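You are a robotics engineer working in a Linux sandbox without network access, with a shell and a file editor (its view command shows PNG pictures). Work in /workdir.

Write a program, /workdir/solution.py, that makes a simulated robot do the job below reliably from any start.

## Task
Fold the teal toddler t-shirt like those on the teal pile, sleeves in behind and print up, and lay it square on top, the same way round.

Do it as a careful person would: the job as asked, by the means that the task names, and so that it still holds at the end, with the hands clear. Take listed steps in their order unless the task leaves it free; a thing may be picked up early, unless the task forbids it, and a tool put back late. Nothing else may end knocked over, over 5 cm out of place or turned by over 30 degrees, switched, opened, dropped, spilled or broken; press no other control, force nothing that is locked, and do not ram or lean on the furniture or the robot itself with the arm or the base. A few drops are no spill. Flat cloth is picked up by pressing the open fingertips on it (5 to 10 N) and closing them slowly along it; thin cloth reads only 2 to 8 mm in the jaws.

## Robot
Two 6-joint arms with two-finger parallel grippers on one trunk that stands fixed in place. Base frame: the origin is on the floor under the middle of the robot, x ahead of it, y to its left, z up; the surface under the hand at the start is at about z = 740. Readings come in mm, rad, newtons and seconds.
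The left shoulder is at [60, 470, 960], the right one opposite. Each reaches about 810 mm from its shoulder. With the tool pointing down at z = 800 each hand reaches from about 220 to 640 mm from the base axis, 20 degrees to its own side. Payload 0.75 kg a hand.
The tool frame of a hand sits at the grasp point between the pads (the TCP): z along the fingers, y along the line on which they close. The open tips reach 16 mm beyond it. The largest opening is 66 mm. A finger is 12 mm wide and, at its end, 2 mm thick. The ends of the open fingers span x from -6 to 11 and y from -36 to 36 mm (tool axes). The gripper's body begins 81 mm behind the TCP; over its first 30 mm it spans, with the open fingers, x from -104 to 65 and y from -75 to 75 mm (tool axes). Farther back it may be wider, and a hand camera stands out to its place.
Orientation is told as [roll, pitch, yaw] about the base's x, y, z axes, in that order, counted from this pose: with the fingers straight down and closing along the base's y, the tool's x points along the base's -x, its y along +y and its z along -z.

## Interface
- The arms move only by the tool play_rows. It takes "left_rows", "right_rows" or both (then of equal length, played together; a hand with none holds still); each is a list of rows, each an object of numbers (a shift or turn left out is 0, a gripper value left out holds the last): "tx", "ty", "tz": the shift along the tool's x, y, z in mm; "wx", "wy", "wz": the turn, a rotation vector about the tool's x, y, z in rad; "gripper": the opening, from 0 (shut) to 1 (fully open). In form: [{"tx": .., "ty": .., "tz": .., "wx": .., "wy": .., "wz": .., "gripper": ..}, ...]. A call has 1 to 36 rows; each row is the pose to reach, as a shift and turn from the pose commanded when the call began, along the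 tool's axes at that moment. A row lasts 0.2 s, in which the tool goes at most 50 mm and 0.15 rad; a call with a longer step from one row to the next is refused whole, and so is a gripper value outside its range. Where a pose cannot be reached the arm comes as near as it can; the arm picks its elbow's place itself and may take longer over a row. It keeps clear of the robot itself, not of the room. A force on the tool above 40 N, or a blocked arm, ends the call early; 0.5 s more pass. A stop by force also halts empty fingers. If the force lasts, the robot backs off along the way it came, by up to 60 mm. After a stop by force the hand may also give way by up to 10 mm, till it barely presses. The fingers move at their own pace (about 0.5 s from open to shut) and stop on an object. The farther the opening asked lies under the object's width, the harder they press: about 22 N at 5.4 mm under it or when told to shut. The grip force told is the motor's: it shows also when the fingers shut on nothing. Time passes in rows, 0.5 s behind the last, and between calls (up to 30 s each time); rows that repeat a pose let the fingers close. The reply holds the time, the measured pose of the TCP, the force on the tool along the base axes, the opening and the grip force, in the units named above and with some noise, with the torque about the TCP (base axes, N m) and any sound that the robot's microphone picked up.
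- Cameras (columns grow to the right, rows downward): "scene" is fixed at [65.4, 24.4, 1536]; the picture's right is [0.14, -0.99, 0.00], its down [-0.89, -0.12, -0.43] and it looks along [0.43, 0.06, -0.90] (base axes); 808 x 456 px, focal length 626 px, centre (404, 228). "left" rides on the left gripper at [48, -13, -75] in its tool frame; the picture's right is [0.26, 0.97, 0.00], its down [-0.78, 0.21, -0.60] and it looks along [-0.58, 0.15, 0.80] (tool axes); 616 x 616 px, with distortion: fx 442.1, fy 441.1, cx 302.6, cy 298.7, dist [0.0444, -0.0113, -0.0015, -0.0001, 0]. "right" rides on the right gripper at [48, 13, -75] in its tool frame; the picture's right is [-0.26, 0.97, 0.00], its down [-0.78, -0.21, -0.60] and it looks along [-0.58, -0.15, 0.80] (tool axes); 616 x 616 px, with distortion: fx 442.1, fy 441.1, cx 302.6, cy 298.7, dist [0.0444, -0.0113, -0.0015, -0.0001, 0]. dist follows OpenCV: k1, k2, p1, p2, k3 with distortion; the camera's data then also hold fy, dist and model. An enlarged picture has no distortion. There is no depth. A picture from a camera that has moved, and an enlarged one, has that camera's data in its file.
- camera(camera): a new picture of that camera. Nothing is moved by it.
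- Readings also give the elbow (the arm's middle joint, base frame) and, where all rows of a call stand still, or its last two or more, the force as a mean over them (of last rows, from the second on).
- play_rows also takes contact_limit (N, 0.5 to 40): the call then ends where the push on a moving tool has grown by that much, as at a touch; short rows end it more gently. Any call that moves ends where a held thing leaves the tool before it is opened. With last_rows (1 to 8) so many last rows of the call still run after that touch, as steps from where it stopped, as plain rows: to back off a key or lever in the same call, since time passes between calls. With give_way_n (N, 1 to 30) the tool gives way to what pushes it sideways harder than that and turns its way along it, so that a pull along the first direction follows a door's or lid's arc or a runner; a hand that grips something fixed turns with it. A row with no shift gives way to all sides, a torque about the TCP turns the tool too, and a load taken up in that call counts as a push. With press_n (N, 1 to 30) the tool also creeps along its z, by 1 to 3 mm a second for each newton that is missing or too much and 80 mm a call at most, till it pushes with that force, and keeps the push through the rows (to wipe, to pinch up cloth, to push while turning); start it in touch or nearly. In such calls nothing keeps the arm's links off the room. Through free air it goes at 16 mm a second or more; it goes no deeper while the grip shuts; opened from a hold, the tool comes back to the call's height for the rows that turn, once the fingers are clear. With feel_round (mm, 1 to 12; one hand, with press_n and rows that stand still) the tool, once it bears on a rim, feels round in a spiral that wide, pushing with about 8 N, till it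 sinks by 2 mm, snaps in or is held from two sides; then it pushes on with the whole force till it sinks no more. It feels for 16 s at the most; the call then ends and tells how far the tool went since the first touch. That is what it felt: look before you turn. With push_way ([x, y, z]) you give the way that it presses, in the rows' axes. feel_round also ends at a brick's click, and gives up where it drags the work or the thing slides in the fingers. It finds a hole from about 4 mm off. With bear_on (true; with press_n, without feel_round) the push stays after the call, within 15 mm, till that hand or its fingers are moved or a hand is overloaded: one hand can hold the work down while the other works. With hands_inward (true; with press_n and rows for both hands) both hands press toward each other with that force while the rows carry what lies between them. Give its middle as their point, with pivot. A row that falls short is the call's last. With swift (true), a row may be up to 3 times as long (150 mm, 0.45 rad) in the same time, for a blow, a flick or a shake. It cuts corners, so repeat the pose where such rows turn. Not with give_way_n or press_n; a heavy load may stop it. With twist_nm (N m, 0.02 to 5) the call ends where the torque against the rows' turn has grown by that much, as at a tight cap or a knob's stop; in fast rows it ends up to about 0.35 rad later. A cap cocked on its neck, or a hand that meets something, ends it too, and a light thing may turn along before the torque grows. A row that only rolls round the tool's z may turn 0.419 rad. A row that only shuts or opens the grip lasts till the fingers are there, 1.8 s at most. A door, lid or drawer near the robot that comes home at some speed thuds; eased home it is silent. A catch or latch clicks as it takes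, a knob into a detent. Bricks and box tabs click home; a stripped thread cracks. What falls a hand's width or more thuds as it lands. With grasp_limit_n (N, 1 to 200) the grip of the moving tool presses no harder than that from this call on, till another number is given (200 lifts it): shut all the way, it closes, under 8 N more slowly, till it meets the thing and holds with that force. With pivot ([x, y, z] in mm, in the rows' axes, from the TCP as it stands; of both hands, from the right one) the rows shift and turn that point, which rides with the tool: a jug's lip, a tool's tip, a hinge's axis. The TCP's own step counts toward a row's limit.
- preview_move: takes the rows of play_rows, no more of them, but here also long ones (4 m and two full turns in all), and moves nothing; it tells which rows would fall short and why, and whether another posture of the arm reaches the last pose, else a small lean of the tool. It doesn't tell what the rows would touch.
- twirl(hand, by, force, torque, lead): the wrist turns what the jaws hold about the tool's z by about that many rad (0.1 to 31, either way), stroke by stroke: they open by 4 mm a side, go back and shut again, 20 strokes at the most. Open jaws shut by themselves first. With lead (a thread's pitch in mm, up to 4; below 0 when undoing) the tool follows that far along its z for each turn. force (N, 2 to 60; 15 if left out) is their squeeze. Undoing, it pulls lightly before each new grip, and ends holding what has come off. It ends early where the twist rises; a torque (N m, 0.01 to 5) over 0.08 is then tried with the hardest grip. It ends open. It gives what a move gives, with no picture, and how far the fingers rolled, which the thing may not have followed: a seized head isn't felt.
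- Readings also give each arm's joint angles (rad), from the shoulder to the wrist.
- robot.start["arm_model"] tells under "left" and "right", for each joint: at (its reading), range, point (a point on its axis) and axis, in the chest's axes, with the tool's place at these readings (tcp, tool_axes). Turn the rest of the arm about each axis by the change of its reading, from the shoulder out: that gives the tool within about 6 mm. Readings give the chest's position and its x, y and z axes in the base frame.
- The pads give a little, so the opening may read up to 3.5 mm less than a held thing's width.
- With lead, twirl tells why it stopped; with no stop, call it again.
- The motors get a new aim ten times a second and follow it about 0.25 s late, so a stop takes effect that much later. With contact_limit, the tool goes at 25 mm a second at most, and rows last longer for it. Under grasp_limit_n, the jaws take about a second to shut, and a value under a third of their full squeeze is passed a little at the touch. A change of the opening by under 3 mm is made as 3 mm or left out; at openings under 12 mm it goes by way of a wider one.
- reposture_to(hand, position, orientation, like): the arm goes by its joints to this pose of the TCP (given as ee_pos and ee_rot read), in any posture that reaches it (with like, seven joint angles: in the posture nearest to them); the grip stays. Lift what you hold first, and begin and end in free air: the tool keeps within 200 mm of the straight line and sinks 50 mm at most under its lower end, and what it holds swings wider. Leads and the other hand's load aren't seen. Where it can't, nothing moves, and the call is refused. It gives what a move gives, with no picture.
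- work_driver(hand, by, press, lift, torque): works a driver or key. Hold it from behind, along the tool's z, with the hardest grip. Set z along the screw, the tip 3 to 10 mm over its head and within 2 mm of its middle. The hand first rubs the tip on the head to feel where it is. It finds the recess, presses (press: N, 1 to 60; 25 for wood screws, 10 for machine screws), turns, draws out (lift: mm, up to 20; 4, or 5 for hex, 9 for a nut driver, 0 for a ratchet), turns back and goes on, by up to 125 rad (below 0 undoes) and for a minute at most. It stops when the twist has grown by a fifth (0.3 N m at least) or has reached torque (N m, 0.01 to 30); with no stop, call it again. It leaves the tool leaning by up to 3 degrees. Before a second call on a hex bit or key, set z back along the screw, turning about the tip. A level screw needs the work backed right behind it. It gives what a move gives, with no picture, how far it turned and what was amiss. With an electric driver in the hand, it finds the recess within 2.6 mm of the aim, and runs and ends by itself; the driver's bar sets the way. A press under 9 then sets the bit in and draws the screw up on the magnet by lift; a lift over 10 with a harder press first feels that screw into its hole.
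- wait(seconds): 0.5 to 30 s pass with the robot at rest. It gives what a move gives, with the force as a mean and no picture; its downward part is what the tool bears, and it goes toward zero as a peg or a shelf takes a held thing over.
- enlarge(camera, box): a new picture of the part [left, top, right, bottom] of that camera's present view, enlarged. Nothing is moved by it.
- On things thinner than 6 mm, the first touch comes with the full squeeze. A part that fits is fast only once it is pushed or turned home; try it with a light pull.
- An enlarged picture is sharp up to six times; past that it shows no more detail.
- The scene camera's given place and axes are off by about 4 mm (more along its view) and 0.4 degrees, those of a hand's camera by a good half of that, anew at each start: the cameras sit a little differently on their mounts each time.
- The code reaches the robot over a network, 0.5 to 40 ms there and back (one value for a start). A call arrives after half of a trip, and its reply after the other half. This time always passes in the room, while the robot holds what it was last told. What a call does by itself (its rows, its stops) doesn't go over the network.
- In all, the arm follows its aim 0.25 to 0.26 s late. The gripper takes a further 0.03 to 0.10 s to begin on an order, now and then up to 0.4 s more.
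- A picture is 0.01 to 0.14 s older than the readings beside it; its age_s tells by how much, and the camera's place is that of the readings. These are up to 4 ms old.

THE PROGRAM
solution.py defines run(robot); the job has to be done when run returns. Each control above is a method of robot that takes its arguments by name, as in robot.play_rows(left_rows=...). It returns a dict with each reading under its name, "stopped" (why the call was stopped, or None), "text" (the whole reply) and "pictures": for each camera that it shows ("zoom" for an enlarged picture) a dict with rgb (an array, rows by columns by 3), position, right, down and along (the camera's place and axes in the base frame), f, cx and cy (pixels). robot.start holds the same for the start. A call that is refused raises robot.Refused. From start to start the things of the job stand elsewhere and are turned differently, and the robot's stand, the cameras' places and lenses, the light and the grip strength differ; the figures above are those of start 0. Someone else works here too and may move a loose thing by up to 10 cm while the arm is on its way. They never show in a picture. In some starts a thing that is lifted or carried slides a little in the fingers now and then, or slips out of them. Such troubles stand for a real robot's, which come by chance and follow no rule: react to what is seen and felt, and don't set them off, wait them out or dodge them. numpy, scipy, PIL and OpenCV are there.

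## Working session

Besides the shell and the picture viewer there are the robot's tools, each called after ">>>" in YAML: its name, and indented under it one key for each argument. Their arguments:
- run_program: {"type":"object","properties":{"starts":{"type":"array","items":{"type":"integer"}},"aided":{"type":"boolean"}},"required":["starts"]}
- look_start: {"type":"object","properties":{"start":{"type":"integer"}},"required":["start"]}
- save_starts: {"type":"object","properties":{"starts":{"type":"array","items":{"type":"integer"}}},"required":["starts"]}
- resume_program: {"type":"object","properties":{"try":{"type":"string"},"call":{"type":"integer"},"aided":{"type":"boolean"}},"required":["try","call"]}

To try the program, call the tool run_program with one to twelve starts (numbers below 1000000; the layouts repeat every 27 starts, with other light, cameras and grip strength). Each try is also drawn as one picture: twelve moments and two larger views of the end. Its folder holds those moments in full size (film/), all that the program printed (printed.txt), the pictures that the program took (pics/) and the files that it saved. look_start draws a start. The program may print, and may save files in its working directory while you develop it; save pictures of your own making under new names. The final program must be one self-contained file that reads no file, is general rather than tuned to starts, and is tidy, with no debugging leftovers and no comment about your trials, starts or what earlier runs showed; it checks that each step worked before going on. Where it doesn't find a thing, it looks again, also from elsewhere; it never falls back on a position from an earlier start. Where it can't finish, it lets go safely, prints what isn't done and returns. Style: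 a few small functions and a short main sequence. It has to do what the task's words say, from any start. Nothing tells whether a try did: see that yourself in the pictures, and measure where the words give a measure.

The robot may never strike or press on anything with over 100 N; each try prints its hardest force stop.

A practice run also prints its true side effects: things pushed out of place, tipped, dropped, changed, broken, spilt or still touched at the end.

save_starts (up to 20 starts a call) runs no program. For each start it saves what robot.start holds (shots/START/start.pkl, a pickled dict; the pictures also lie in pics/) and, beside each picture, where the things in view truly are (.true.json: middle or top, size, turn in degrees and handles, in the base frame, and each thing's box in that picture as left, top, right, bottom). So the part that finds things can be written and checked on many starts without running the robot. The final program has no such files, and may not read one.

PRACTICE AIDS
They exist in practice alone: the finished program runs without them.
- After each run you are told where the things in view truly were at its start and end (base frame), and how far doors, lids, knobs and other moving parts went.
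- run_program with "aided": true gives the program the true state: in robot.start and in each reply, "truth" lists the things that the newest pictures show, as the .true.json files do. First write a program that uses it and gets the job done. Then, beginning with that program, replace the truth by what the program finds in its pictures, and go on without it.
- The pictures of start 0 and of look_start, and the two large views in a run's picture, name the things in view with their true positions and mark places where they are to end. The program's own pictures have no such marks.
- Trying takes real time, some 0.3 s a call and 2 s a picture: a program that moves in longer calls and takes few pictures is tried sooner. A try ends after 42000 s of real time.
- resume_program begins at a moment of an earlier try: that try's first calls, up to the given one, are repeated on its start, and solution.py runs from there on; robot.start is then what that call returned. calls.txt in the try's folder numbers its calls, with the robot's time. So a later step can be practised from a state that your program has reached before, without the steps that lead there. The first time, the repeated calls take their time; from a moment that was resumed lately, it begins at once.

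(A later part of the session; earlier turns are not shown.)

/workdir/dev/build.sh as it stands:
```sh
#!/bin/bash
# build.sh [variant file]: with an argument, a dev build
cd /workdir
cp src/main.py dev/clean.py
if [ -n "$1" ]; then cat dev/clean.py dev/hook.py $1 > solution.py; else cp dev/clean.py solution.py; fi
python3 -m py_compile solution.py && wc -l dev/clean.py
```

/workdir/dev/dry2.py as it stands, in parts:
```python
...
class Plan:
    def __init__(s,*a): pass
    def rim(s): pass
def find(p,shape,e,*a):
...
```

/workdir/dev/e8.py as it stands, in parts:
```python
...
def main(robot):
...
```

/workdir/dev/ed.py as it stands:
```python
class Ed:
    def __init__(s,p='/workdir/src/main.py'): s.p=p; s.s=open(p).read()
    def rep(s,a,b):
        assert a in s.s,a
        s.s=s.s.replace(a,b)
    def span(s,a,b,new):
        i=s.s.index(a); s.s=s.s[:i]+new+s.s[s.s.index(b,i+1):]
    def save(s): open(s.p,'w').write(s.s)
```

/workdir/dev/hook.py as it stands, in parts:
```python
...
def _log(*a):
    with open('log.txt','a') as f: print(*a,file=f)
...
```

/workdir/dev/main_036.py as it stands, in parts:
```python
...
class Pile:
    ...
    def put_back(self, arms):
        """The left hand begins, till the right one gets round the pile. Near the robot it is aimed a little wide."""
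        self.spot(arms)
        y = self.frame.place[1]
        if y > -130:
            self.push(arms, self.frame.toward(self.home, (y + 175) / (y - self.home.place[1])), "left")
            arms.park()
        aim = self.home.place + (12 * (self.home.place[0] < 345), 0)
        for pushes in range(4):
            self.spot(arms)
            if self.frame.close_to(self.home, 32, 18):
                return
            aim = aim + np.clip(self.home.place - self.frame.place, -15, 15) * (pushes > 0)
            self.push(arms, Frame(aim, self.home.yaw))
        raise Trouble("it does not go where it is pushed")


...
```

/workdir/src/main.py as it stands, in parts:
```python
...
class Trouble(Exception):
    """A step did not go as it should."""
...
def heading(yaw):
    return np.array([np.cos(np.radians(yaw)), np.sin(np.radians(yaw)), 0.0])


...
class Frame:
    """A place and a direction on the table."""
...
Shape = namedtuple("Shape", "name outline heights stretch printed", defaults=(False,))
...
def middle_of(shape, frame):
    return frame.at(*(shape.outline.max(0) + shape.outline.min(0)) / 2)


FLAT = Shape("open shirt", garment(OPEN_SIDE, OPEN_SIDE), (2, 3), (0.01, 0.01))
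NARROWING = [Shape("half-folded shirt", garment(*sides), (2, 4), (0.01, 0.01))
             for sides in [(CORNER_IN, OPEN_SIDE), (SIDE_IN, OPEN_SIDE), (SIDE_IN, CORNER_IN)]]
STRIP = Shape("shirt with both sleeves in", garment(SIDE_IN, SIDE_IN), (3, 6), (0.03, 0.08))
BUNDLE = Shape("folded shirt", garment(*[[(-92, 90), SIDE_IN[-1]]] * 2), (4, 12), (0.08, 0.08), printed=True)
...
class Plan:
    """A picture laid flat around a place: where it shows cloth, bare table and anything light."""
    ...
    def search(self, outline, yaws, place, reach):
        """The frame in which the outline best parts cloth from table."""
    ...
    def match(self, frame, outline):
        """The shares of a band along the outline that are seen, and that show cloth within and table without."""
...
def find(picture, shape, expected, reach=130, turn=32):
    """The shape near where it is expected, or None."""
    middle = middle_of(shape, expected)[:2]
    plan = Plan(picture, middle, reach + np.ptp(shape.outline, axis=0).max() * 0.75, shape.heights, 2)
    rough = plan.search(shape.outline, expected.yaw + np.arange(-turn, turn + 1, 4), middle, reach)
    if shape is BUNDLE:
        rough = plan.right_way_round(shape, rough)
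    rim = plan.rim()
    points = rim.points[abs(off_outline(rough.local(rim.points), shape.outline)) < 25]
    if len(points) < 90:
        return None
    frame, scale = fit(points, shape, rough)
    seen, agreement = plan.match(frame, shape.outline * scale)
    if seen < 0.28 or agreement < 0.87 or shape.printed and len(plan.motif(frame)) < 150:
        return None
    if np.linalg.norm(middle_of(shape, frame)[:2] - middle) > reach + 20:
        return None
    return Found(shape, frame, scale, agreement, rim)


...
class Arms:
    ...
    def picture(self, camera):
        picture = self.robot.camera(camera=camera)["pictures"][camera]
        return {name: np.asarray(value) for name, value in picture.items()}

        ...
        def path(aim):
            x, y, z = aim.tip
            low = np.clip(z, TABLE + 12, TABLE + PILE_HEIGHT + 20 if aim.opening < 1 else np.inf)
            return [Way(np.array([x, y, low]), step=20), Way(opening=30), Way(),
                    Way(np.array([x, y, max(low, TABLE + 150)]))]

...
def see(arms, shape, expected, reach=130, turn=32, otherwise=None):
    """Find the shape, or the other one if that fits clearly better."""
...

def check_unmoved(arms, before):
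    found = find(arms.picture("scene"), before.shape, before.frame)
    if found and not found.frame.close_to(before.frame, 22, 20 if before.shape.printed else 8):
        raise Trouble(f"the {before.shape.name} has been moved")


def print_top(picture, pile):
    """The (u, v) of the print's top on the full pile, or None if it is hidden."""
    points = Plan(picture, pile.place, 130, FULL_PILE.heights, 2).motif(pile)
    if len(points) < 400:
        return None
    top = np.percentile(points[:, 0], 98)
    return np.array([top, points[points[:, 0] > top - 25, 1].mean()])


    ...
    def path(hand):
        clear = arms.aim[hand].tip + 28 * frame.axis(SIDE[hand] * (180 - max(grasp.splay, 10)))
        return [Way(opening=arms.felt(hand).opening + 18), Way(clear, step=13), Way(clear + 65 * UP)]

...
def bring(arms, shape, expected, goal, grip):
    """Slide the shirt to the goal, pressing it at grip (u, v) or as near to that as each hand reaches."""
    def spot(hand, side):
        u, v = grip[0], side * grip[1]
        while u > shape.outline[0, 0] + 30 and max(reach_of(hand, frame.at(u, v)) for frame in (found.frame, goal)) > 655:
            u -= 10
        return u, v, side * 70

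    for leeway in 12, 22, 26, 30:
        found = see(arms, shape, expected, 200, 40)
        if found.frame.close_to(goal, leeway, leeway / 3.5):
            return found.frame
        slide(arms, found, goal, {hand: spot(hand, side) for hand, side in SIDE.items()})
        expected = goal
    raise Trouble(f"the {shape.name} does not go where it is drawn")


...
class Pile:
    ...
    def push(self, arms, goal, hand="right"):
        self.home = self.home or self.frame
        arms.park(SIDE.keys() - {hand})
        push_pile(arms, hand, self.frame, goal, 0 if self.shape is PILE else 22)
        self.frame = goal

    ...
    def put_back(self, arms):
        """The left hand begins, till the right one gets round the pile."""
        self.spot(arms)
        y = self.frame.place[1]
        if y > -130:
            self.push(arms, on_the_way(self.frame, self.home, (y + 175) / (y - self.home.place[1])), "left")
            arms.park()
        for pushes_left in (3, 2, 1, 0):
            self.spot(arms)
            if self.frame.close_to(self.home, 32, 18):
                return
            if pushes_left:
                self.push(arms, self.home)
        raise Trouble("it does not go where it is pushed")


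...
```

```bash
cd /workdir && cat > dev/u1.py <<'E'
import sys,glob,os,pickle,re; sys.path.insert(0,'/workdir/dev')
exec(open('/workdir/src/main.py').read())
def load(f):
    r=pickle.load(open(f,'rb')); p={k:np.asarray(v) for k,v in r['pic'].items()}; p['rgb']=cv2.imread(f[:-4]+'.png')[:,:,::-1]; return r,p
SH={'open shirt':[FLAT],'half-folded shirt':NARROWING,'shirt with both sleeves in':[STRIP],'folded shirt':[BUNDLE]}
out=[]
for d in sorted(glob.glob('/workdir/runs/036*')+glob.glob('/workdir/runs/035*')+['/workdir/runs/034_start227']):
    L=open(d+'/log.txt').read().split('\n'); last=None
    for i,l in enumerate(L):
        m=re.match(r'#(\d+) pic scene (\S*check_unmoved)',l)
        if m:
            mm=[re.match(r'   find (.*?) (\[.*?\]|None) exp \[(.*?)\] (\S+) ->',x) for x in L[i+1:i+4]]; mm=[x for x in mm if x]
            if not mm or mm[0][1] not in SH or not last or '034' in d and mm[0][1]!='open shirt': continue
            mm=mm[0]; fr=Frame(np.array(mm[3].split(),float),float(mm[4])); r,p=load(glob.glob(d+'/%03d_*.pkl'%int(m[1]))[0])
            best=None
            for s in SH[mm[1]]:
                sc=last/np.ptp(s.outline,axis=0)
                if abs(sc-1).max()>0.2: continue
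                plan=Plan(p,middle_of(s,fr),np.ptp(s.outline,axis=0).max()*0.75,s.heights,2)
                a=plan.match(fr,s.outline*sc)
                if best is None or a[1]>best[0][1]: best=a,[plan.match(Frame(fr.place+k*heading(t)[:2],fr.yaw),s.outline*sc)[1] for k in(30,50) for t in(0,90,225)]
            if best: out.append((best[0][1],best[0][0],d[-12:],m[1],m[2],np.round(best[1],2)))
        m=re.search(r'size \[(.*?)\]',l)
        if m and 'check_unmoved' not in ' '.join(L[i-3:i]): last=np.array(m[1].split(),float)
out.sort(key=lambda o:o[0]); print(len(out))
for o in [o for o in out if o[1]>0.1][:25]: print(round(o[0],2),round(o[1],2),*o[2:])
print(np.percentile([o[5] for o in out if o[1]>0.28],[5,50,95],axis=0))
E
python3 dev/u1.py; python3 dev/g.py 034 223 '*r_fold_in.pinch:*' 4 400; cp m.png m2.png; python3 dev/g.py 036 276 '*bring.s*:*' 6 300
```

```text
Traceback (most recent call last):
  File "/workdir/dev/u1.py", line 13, in <module>
    if not mm or mm[0][1] not in SH or not last or '034' in d and mm[0][1]!='open shirt': continue
                                           ^^^^
ValueError: The truth value of an array with more than one element is ambiguous. Use a.any() or a.all()
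```

View /workdir/m2.png

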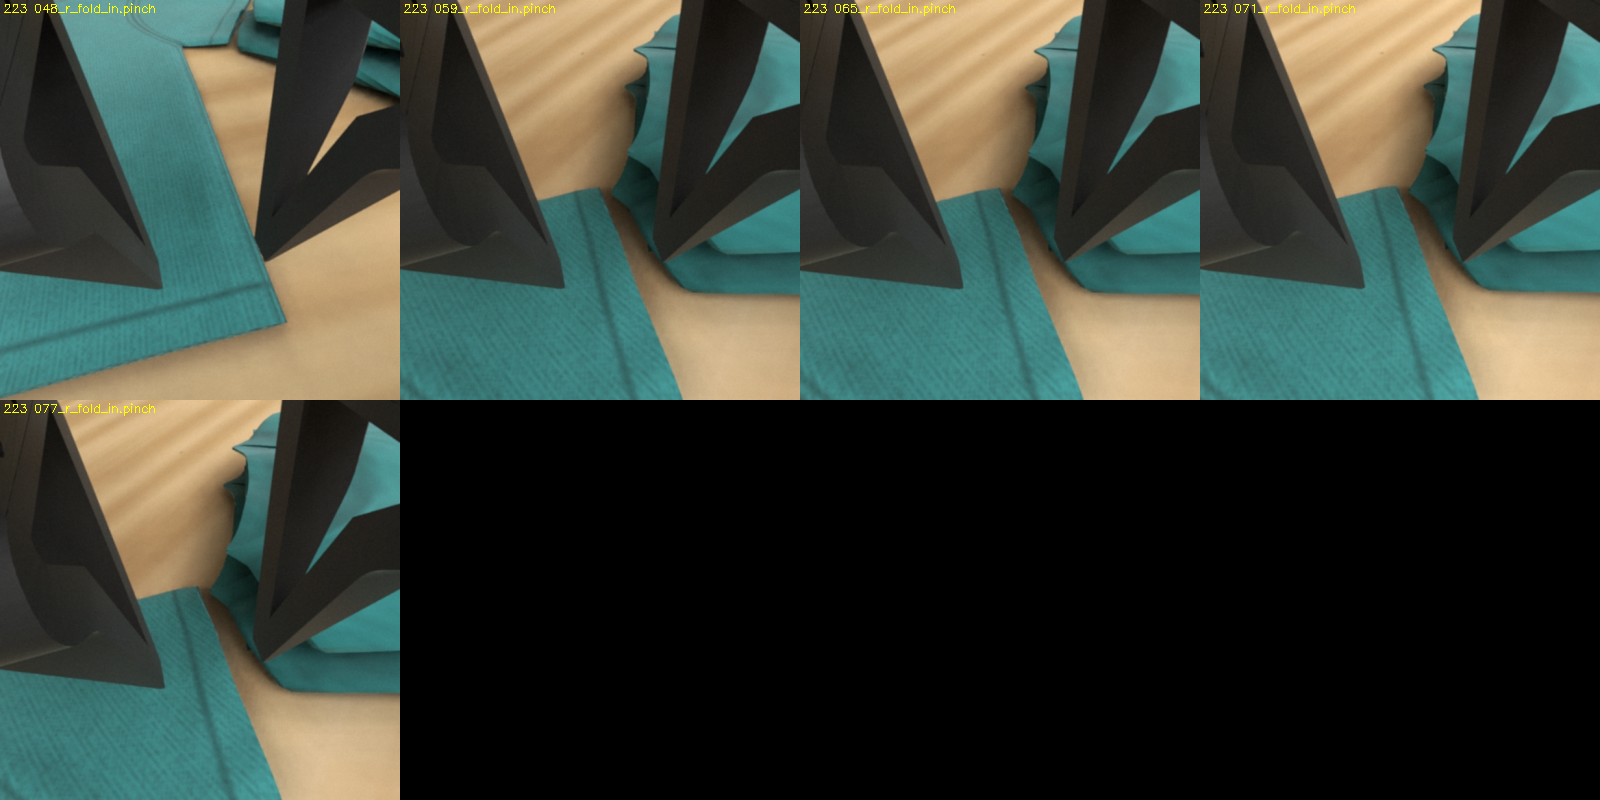

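View /workdir/m.png

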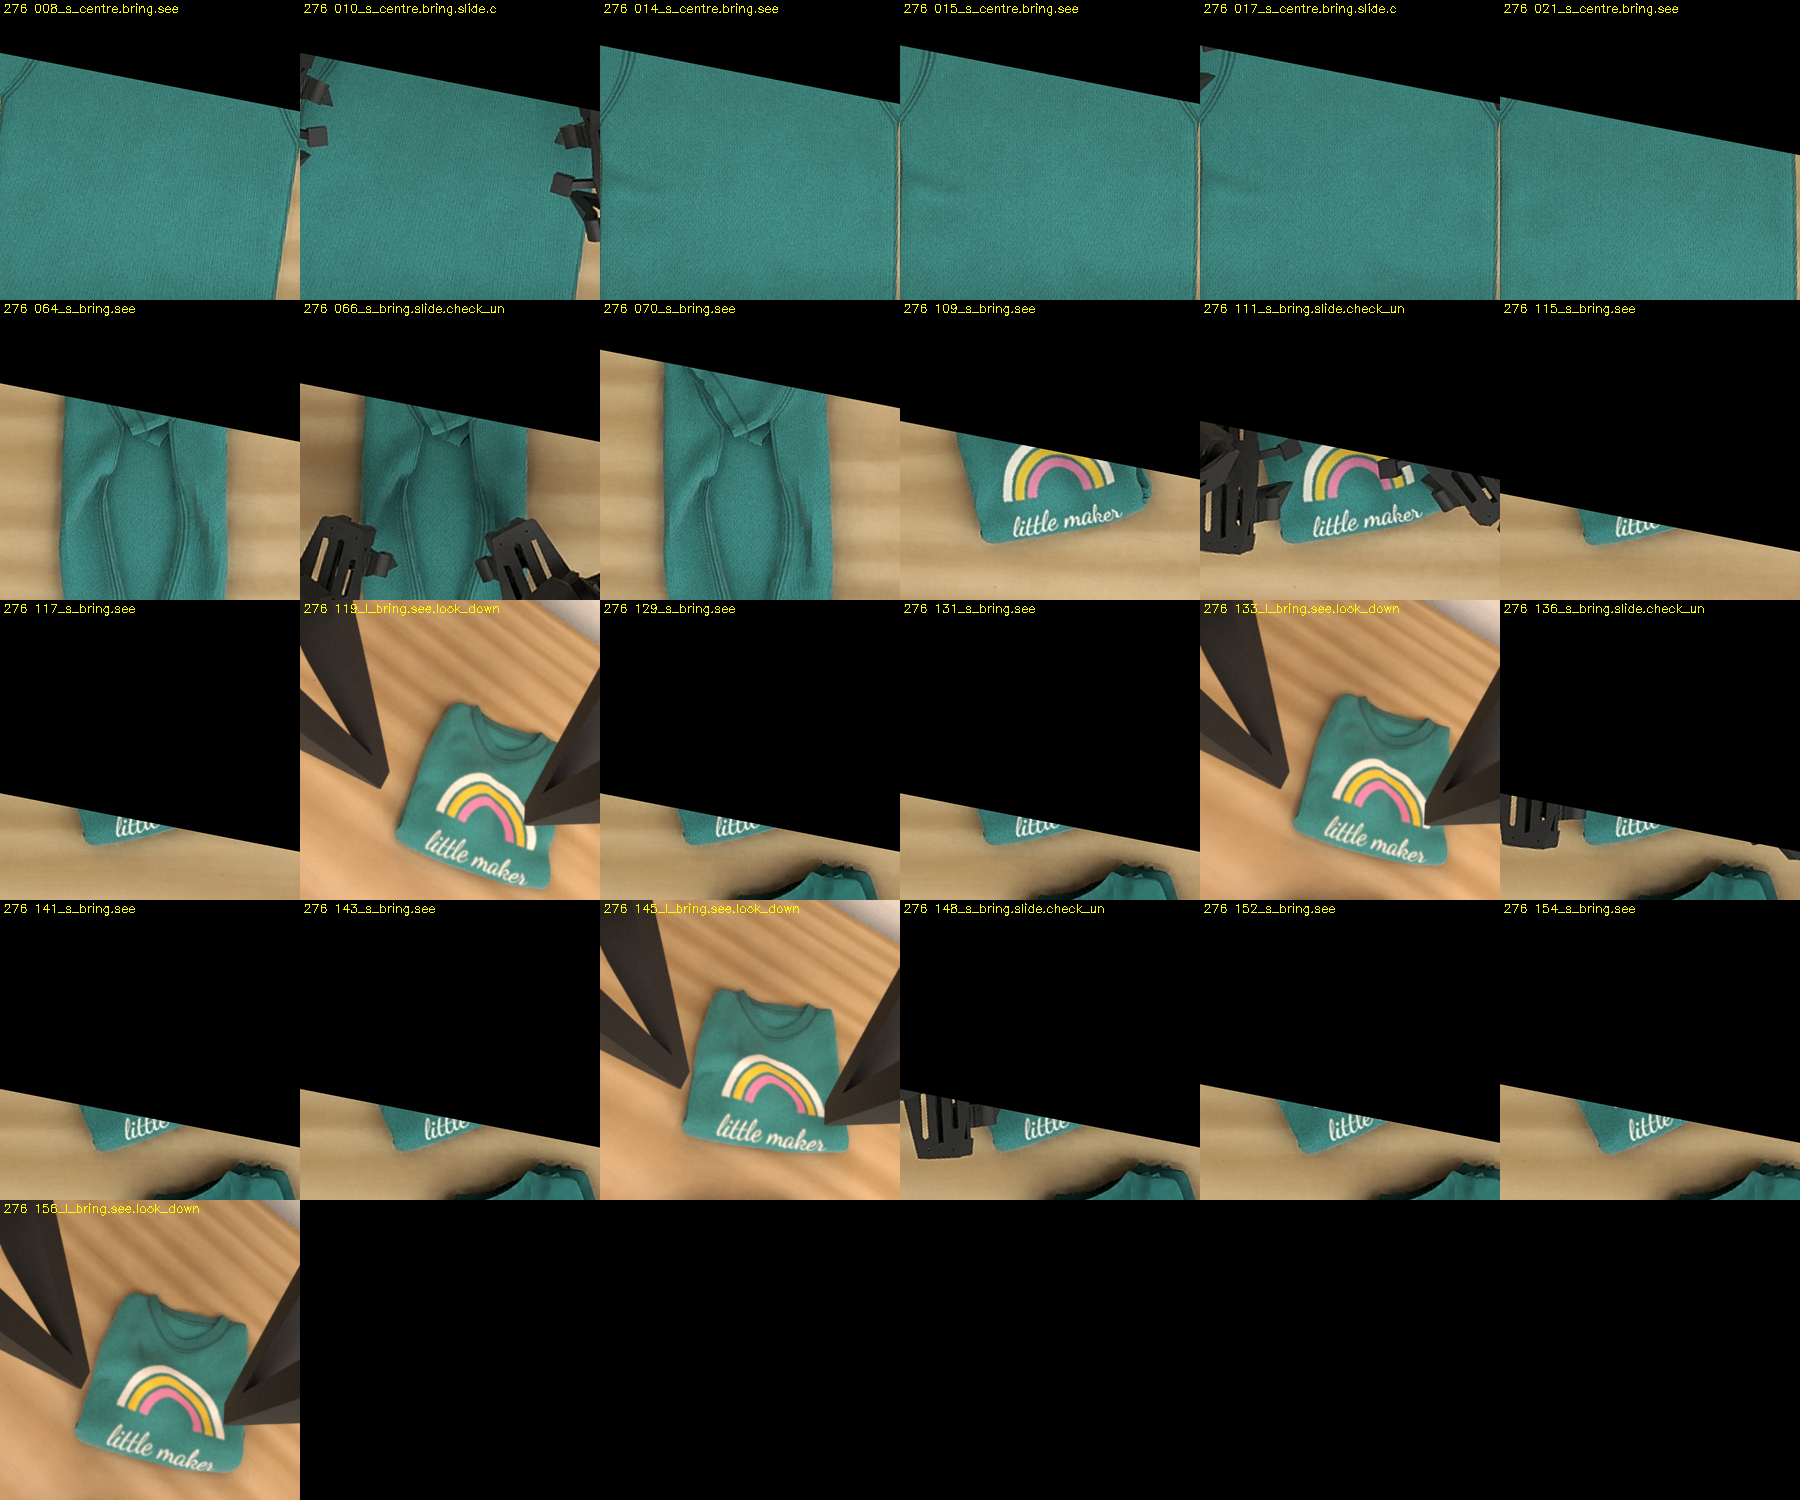

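```bash
cd /workdir && sed -i 's/or not last or/or last is None or/' dev/u1.py && python3 dev/u1.py
```

```text
317
0.92 0.46 034_start227 16 smooth_out.slide.check_unmoved [0.75 0.83 0.74 0.66 0.74 0.59]
0.92 0.46 034_start227 21 smooth_out.slide.check_unmoved [0.73 0.83 0.75 0.66 0.74 0.59]
0.92 0.47 034_start227 26 smooth_out.slide.check_unmoved [0.73 0.83 0.74 0.66 0.74 0.58]
0.94 0.28 035_start254 123 bring.slide.check_unmoved [0.86 0.94 0.64 0.   0.89 0.54]
0.94 1.0 036_start274 43 fold_in.pinch.check_unmoved [0.72 0.77 0.72 0.66 0.67 0.59]
0.95 0.71 035_start243 102 turn_round.turn_round.slide.check_unmoved [0.69 0.76 0.83 0.62 0.69 0.61]
0.97 0.77 035_start246 99 turn_round.turn_round.slide.check_unmoved [0.71 0.76 0.84 0.62 0.68 0.62]
0.97 0.71 035_start243 96 turn_round.turn_round.slide.check_unmoved [0.69 0.84 0.78 0.57 0.74 0.6 ]
0.98 0.72 035_start243 107 turn_round.turn_round.slide.check_unmoved [0.75 0.8  0.75 0.61 0.73 0.55]
0.98 0.73 035_start243 120 bring.slide.check_unmoved [0.68 0.82 0.79 0.55 0.75 0.45]
0.98 0.78 035_start243 137 lay_on_pile.pinch.check_unmoved [0.71 0.85 0.75 0.63 0.76 0.53]
0.99 0.11 036_start244 139 lay_on_pile.pinch.check_unmoved [0.   0.97 0.97 0.   0.97 0.57]
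0.99 0.49 036_start276 17 centre.bring.slide.check_unmoved [0.75 0.72 0.75 0.76 0.65 0.5 ]
0.99 0.14 036_start276 167 lay_on_pile.pinch.check_unmoved [0.39 0.9  0.72 0.04 0.75 0.38]
0.99 0.76 035_start246 123 lay_on_pile.pinch.check_unmoved [0.71 0.87 0.7  0.61 0.76 0.48]
0.99 0.31 035_start254 106 bring.slide.check_unmoved [0.39 0.85 0.75 0.33 0.68 0.47]
0.99 0.16 036_start192 124 bring.slide.check_unmoved [0.39 0.93 0.84 0.   0.88 0.46]
0.99 0.55 035_start254 17 centre.bring.slide.check_unmoved [0.77 0.73 0.8  0.74 0.7  0.6 ]
0.99 0.49 036_start192 24 fold_in.pinch.check_unmoved [0.76 0.66 0.73 0.69 0.67 0.57]
0.99 0.18 036_start276 148 bring.slide.check_unmoved [0.39 0.95 0.71 0.04 0.94 0.37]
0.99 0.82 036_start270 70 bring.slide.check_unmoved [0.81 0.72 0.77 0.81 0.7  0.55]
0.99 0.52 035_start254 24 fold_in.pinch.check_unmoved [0.77 0.71 0.78 0.7  0.67 0.63]
0.99 0.73 035_start246 106 bring.slide.check_unmoved [0.71 0.88 0.73 0.55 0.77 0.52]
0.99 0.9 035_start247 86 fold_in_half.pinch.check_unmoved [0.83 0.7  0.74 0.8  0.64 0.5 ]
0.99 0.19 036_start276 136 bring.slide.check_unmoved [0.4  0.93 0.61 0.12 0.92 0.3 ]
[[0.67  0.65  0.69  0.52  0.6   0.43 ]
 [0.74  0.78  0.76  0.67  0.69  0.55 ]
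 [0.85  0.866 0.816 0.83  0.77  0.62 ]]
```

```bash
cd /workdir && cat > dev/edit37b.py <<'E'
import sys; sys.path.insert(0,'/workdir/dev')
from ed import Ed
e=Ed()
e.rep('''FLAT = Shape(''','''def size_of(shape):
    return np.ptp(shape.outline, axis=0).max()


FLAT = Shape(''')
e.rep("reach + np.ptp(shape.outline, axis=0).max() * 0.75","reach + 0.75 * size_of(shape)")
e.span('def check_unmoved','def print_top','''def check_unmoved(arms, found):
    shape, frame = found.shape, found.frame
    plan = Plan(arms.picture("scene"), middle_of(shape, frame), 0.75 * size_of(shape), shape.heights, 2)
    seen, agreement = plan.match(frame, shape.outline * found.scale)
    if seen > 0.35 and agreement < found.agreement - 0.15:
        raise Trouble(f"the {shape.name} has been moved")


''')
e.rep("found = see(arms, shape, expected, 200, 40)","found = see(arms, shape, expected, size_of(shape) / 2 + 10, 40)")
e.rep('''        """The left hand begins, till the right one gets round the pile."""''','''        """The left hand begins, till the right one gets round the pile. Near the robot it is aimed a little wide."""''')
e.rep("self.push(arms, self.home)\n","self.push(arms, Frame(self.home.place + (12 * (self.home.place[0] < 345), 0), self.home.yaw))\n")
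e.save()
E
python3 dev/edit37b.py && dev/build.sh && sed -i 's/^    def rim(s): pass/    def rim(s): pass\n    def match(s,*a): return 1,1/' dev/dry2.py && python3 dev/dry2.py | grep -v "^[0-9]* [0-9]* {'left plate': ([0-9.]*, '[0-9]*lay_on_pile.release')\(, 'right plate': (13.6, '[0-9]*lay_on_pile.release')\)\?}"; cat > dev/v1.py <<'E'
def VARIANT(n): return {}
_push=push_pile
def push_pile(arms,hand,start,goal,back):
    _log('   push',hand,start.place.round(),round(start.yaw),'->',goal.place.round(),round(goal.yaw)); return _push(arms,hand,start,goal,back)
E
cp src/main.py dev/main_037.py; dev/build.sh dev/v1.py
```

```text
860 dev/clean.py
3 235 {'left plate': (13.6, '76lay_on_pile.release'), 'right plate': (2.8, '87put_back.push.push_pile')}
8 228 {'left plate': (10.6, '76lay_on_pile.release'), 'right plate': (13.6, '76lay_on_pile.release'), 'right table': (14.2, '63meet_pile.bring.slide')}
20 232 {'left plate': (6.1, '76lay_on_pile.release'), 'right plate': (13.5, '86put_back.push.push_pile')}
21 242 {'left plate': (13.6, '80lay_on_pile.release'), 'right plate': (3.0, '72meet_pile.fetch.push.push_pile'), 'right table': (14.9, '10centre.bring.slide')}
860 dev/clean.py
```

>>> run_program:
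  starts: [297,298,300,301,275,303,304,279,307,308,309,310]
  aided: true

```text
start 297: the program ran to its end; ended at 278 s after 175 calls; force stops 0; side effects: none; picture: runs/037_start297/film.png
truly, at the start (base frame, mm): teal toddler t-shirt middle [439.0, 88.0, 742.0], its own corners (two of the hem, then the upper outer ends) [[215.0, -33.0, 742.0], [256.0, 265.0, 743.0], [570.0, 303.0, 743.0], [508.0, -153.0, 743.0]], the middle of its top edge [617.0, 64.0, 742.0], 100% lying open; folded teal t-shirt middle [376.0, -301.0, 770.0], turned -104.0 degrees; folded teal t-shirt middle [381.0, -298.0, 750.0], turned -107.0 degrees
truly, at the end (base frame, mm): teal toddler t-shirt middle [345.0, -316.0, 792.0], its own corners (two of the hem, then the upper outer ends) [[426.0, -316.0, 789.0], [403.0, -381.0, 789.0], [349.0, -330.0, 786.0], [344.0, -284.0, 786.0]], the middle of its top edge [441.0, -342.0, 786.0], 30% lying open; folded teal t-shirt middle [348.0, -316.0, 770.0], turned -107.0 degrees; folded teal t-shirt middle [358.0, -311.0, 750.0], turned -107.0 degrees

start 298: the program ran to its end; ended at 271 s after 162 calls; force stops 0; side effects: none; picture: runs/037_start298/film.png
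truly, at the start (base frame, mm): teal toddler t-shirt middle [433.0, 64.0, 742.0], its own corners (two of the hem, then the upper outer ends) [[233.0, -93.0, 742.0], [223.0, 208.0, 743.0], [526.0, 298.0, 743.0], [542.0, -162.0, 743.0]], the middle of its top edge [613.0, 70.0, 742.0], 100% lying open; folded teal t-shirt middle [320.0, -409.0, 770.0], turned -94.0 degrees; folded teal t-shirt middle [325.0, -404.0, 750.0], turned -96.0 degrees
truly, at the end (base frame, mm): teal toddler t-shirt middle [330.0, -411.0, 792.0], its own corners (two of the hem, then the upper outer ends) [[422.0, -372.0, 789.0], [404.0, -452.0, 789.0], [333.0, -407.0, 785.0], [322.0, -395.0, 794.0]], the middle of its top edge [429.0, -428.0, 785.0], 30% lying open; folded teal t-shirt middle [341.0, -413.0, 770.0], turned -97.0 degrees; folded teal t-shirt middle [348.0, -408.0, 750.0], turned -96.0 degrees

start 300: the program ran to its end; ended at 288 s after 179 calls; force stops 0; side effects: pressed pile was pushed out of place; pressed pile was pushed out of place; picture: runs/037_start300/film.png
truly, at the start (base frame, mm): teal toddler t-shirt middle [435.0, -54.0, 742.0], its own corners (two of the hem, then the upper outer ends) [[220.0, -191.0, 742.0], [241.0, 110.0, 742.0], [551.0, 168.0, 743.0], [520.0, -291.0, 743.0]], the middle of its top edge [614.0, -67.0, 742.0], 100% lying open; folded teal t-shirt middle [339.0, -520.0, 770.0], turned -61.0 degrees; folded teal t-shirt middle [339.0, -513.0, 750.0], turned -63.0 degrees
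truly, at the end (base frame, mm): teal toddler t-shirt middle [319.0, -176.0, 789.0], its own corners (two of the hem, then the upper outer ends) [[401.0, -138.0, 794.0], [393.0, -224.0, 777.0], [317.0, -193.0, 779.0], [306.0, -112.0, 799.0]], the middle of its top edge [418.0, -189.0, 776.0], 30% lying open; folded teal t-shirt middle [332.0, -170.0, 768.0], turned -96.0 degrees; folded teal t-shirt middle [325.0, -72.0, 750.0], turned -88.0 degrees
The pile is not back in its place: the fingers have come down on the pile

start 301: the program ran to its end; ended at 261 s after 162 calls; force stops 0; side effects: none; picture: runs/037_start301/film.png
truly, at the start (base frame, mm): teal toddler t-shirt middle [442.0, 28.0, 742.0], its own corners (two of the hem, then the upper outer ends) [[244.0, -132.0, 742.0], [230.0, 169.0, 743.0], [532.0, 263.0, 743.0], [554.0, -197.0, 743.0]], the middle of its top edge [622.0, 37.0, 742.0], 100% lying open; folded teal t-shirt middle [357.0, -430.0, 770.0], turned -92.0 degrees; folded teal t-shirt middle [363.0, -425.0, 750.0], turned -95.0 degrees
truly, at the end (base frame, mm): teal toddler t-shirt middle [371.0, -432.0, 792.0], its own corners (two of the hem, then the upper outer ends) [[457.0, -416.0, 789.0], [458.0, -477.0, 789.0], [354.0, -455.0, 786.0], [357.0, -420.0, 786.0]], the middle of its top edge [466.0, -446.0, 788.0], 30% lying open; folded teal t-shirt middle [383.0, -425.0, 770.0], turned -96.0 degrees; folded teal t-shirt middle [394.0, -420.0, 750.0], turned -94.0 degrees

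start 275: the program ran to its end; ended at 269 s after 164 calls; force stops 0; side effects: none; picture: runs/037_start275/film.png
truly, at the start (base frame, mm): teal toddler t-shirt middle [438.0, 49.0, 742.0], its own corners (two of the hem, then the upper outer ends) [[217.0, -77.0, 742.0], [251.0, 222.0, 742.0], [564.0, 267.0, 743.0], [512.0, -191.0, 743.0]], the middle of its top edge [617.0, 29.0, 742.0], 100% lying open; folded teal t-shirt middle [454.0, -430.0, 770.0], turned -81.0 degrees; folded teal t-shirt middle [459.0, -420.0, 750.0], turned -84.0 degrees
truly, at the end (base frame, mm): teal toddler t-shirt middle [451.0, -411.0, 793.0], its own corners (two of the hem, then the upper outer ends) [[529.0, -383.0, 789.0], [549.0, -423.0, 791.0], [447.0, -444.0, 791.0], [412.0, -383.0, 787.0]], the middle of its top edge [547.0, -405.0, 788.0], 29% lying open; folded teal t-shirt middle [460.0, -407.0, 770.0], turned -84.0 degrees; folded teal t-shirt middle [467.0, -399.0, 750.0], turned -81.0 degrees

start 303: the program ran to its end; ended at 282 s after 175 calls; force stops 0; side effects: pressed pile was pushed out of place; pressed pile was pushed out of place; picture: runs/037_start303/film.png
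truly, at the start (base frame, mm): teal toddler t-shirt middle [413.0, -26.0, 742.0], its own corners (two of the hem, then the upper outer ends) [[187.0, -142.0, 742.0], [234.0, 155.0, 742.0], [549.0, 186.0, 743.0], [477.0, -269.0, 743.0]], the middle of its top edge [591.0, -54.0, 742.0], 100% lying open; folded teal t-shirt middle [439.0, -407.0, 770.0], turned -62.0 degrees; folded teal t-shirt middle [440.0, -399.0, 750.0], turned -64.0 degrees
truly, at the end (base frame, mm): teal toddler t-shirt middle [364.0, -164.0, 791.0], its own corners (two of the hem, then the upper outer ends) [[427.0, -100.0, 790.0], [456.0, -165.0, 791.0], [370.0, -169.0, 786.0], [316.0, -112.0, 789.0]], the middle of its top edge [468.0, -160.0, 789.0], 32% lying open; folded teal t-shirt middle [370.0, -98.0, 750.0], turned -76.0 degrees
The pile is not back in its place: the fingers have come down on the pile

start 304: the program ran to its end; ended at 296 s after 169 calls; force stops 0; side effects: none; picture: runs/037_start304/film.png
truly, at the start (base frame, mm): teal toddler t-shirt middle [454.0, 134.0, 742.0], its own corners (two of the hem, then the upper outer ends) [[307.0, -72.0, 742.0], [213.0, 214.0, 743.0], [479.0, 385.0, 743.0], [622.0, -53.0, 743.0]], the middle of its top edge [626.0, 190.0, 742.0], 100% lying open; folded teal t-shirt middle [421.0, -275.0, 770.0], turned -58.0 degrees; folded teal t-shirt middle [421.0, -270.0, 750.0], turned -61.0 degrees
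truly, at the end (base frame, mm): teal toddler t-shirt middle [411.0, -267.0, 792.0], its own corners (two of the hem, then the upper outer ends) [[469.0, -202.0, 790.0], [500.0, -259.0, 790.0], [405.0, -282.0, 786.0], [363.0, -228.0, 791.0]], the middle of its top edge [503.0, -220.0, 782.0], 30% lying open; folded teal t-shirt middle [430.0, -263.0, 770.0], turned -61.0 degrees; folded teal t-shirt middle [431.0, -260.0, 750.0], turned -61.0 degrees

start 279: the program ran to its end; ended at 293 s after 178 calls; force stops 0; side effects: none; picture: runs/037_start279/film.png
truly, at the start (base frame, mm): teal toddler t-shirt middle [438.0, 72.0, 742.0], its own corners (two of the hem, then the upper outer ends) [[192.0, 8.0, 742.0], [303.0, 288.0, 742.0], [617.0, 249.0, 743.0], [448.0, -179.0, 743.0]], the middle of its top edge [606.0, 6.0, 742.0], 100% lying open; folded teal t-shirt middle [463.0, -377.0, 770.0], turned -70.0 degrees; folded teal t-shirt middle [466.0, -366.0, 750.0], turned -73.0 degrees
truly, at the end (base frame, mm): teal toddler t-shirt middle [439.0, -385.0, 792.0], its own corners (two of the hem, then the upper outer ends) [[521.0, -331.0, 789.0], [541.0, -400.0, 789.0], [437.0, -395.0, 786.0], [406.0, -352.0, 793.0]], the middle of its top edge [524.0, -363.0, 786.0], 31% lying open; folded teal t-shirt middle [446.0, -382.0, 770.0], turned -76.0 degrees; folded teal t-shirt middle [447.0, -375.0, 750.0], turned -75.0 degrees

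start 307: the program ran to its end; ended at 269 s after 167 calls; force stops 0; side effects: none; picture: runs/037_start307/film.png
truly, at the start (base frame, mm): teal toddler t-shirt middle [444.0, 47.0, 742.0], its own corners (two of the hem, then the upper outer ends) [[303.0, -165.0, 742.0], [201.0, 119.0, 742.0], [461.0, 298.0, 743.0], [618.0, -135.0, 743.0]], the middle of its top edge [614.0, 108.0, 742.0], 100% lying open; folded teal t-shirt middle [440.0, -382.0, 770.0], turned -74.0 degrees; folded teal t-shirt middle [443.0, -372.0, 750.0], turned -76.0 degrees
truly, at the end (base frame, mm): teal toddler t-shirt middle [452.0, -406.0, 791.0], its own corners (two of the hem, then the upper outer ends) [[522.0, -346.0, 790.0], [542.0, -416.0, 789.0], [466.0, -381.0, 797.0], [417.0, -369.0, 789.0]], the middle of its top edge [545.0, -369.0, 786.0], 29% lying open; folded teal t-shirt middle [460.0, -391.0, 770.0], turned -71.0 degrees; folded teal t-shirt middle [453.0, -344.0, 750.0], turned -75.0 degrees

start 308: the program ran to its end; ended at 262 s after 161 calls; force stops 0; side effects: none; picture: runs/037_start308/film.png
truly, at the start (base frame, mm): teal toddler t-shirt middle [437.0, 115.0, 742.0], its own corners (two of the hem, then the upper outer ends) [[239.0, -45.0, 742.0], [225.0, 256.0, 742.0], [527.0, 350.0, 743.0], [549.0, -110.0, 743.0]], the middle of its top edge [617.0, 124.0, 742.0], 100% lying open; folded teal t-shirt middle [446.0, -387.0, 770.0], turned -96.0 degrees
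truly, at the end (base frame, mm): teal toddler t-shirt middle [450.0, -387.0, 792.0], its own corners (two of the hem, then the upper outer ends) [[545.0, -365.0, 790.0], [519.0, -430.0, 789.0], [462.0, -382.0, 785.0], [423.0, -328.0, 790.0]], the middle of its top edge [549.0, -411.0, 782.0], 30% lying open; folded teal t-shirt middle [462.0, -387.0, 770.0], turned -100.0 degrees; folded teal t-shirt middle [473.0, -385.0, 750.0], turned -98.0 degrees

start 309: the program ran to its end; ended at 269 s after 163 calls; force stops 0; side effects: none; picture: runs/037_start309/film.png
truly, at the start (base frame, mm): teal toddler t-shirt middle [415.0, -52.0, 742.0], its own corners (two of the hem, then the upper outer ends) [[242.0, -239.0, 742.0], [185.0, 57.0, 742.0], [470.0, 193.0, 743.0], [558.0, -259.0, 743.0]], the middle of its top edge [591.0, -18.0, 742.0], 100% lying open; folded teal t-shirt middle [394.0, -474.0, 770.0], turned -93.0 degrees; folded teal t-shirt middle [399.0, -470.0, 750.0], turned -95.0 degrees
truly, at the end (base frame, mm): teal toddler t-shirt middle [399.0, -475.0, 792.0], its own corners (two of the hem, then the upper outer ends) [[484.0, -447.0, 790.0], [483.0, -514.0, 791.0], [399.0, -471.0, 786.0], [410.0, -456.0, 792.0]], the middle of its top edge [492.0, -498.0, 790.0], 30% lying open; folded teal t-shirt middle [417.0, -467.0, 770.0], turned -97.0 degrees; folded teal t-shirt middle [423.0, -461.0, 750.0], turned -93.0 degrees

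start 310: the program ran to its end; ended at 273 s after 170 calls; force stops 0; side effects: none; picture: runs/037_start310/film.png
truly, at the start (base frame, mm): teal toddler t-shirt middle [460.0, 15.0, 742.0], its own corners (two of the hem, then the upper outer ends) [[256.0, -137.0, 742.0], [254.0, 164.0, 742.0], [559.0, 246.0, 743.0], [562.0, -214.0, 743.0]], the middle of its top edge [640.0, 16.0, 742.0], 100% lying open; folded teal t-shirt middle [333.0, -415.0, 770.0], turned -75.0 degrees; folded teal t-shirt middle [336.0, -405.0, 750.0], turned -77.0 degrees
truly, at the end (base frame, mm): teal toddler t-shirt middle [325.0, -422.0, 791.0], its own corners (two of the hem, then the upper outer ends) [[406.0, -384.0, 790.0], [410.0, -448.0, 789.0], [335.0, -467.0, 789.0], [313.0, -397.0, 786.0]], the middle of its top edge [420.0, -397.0, 787.0], 31% lying open; folded teal t-shirt middle [329.0, -416.0, 770.0], turned -81.0 degrees; folded teal t-shirt middle [330.0, -409.0, 750.0], turned -80.0 degrees
```

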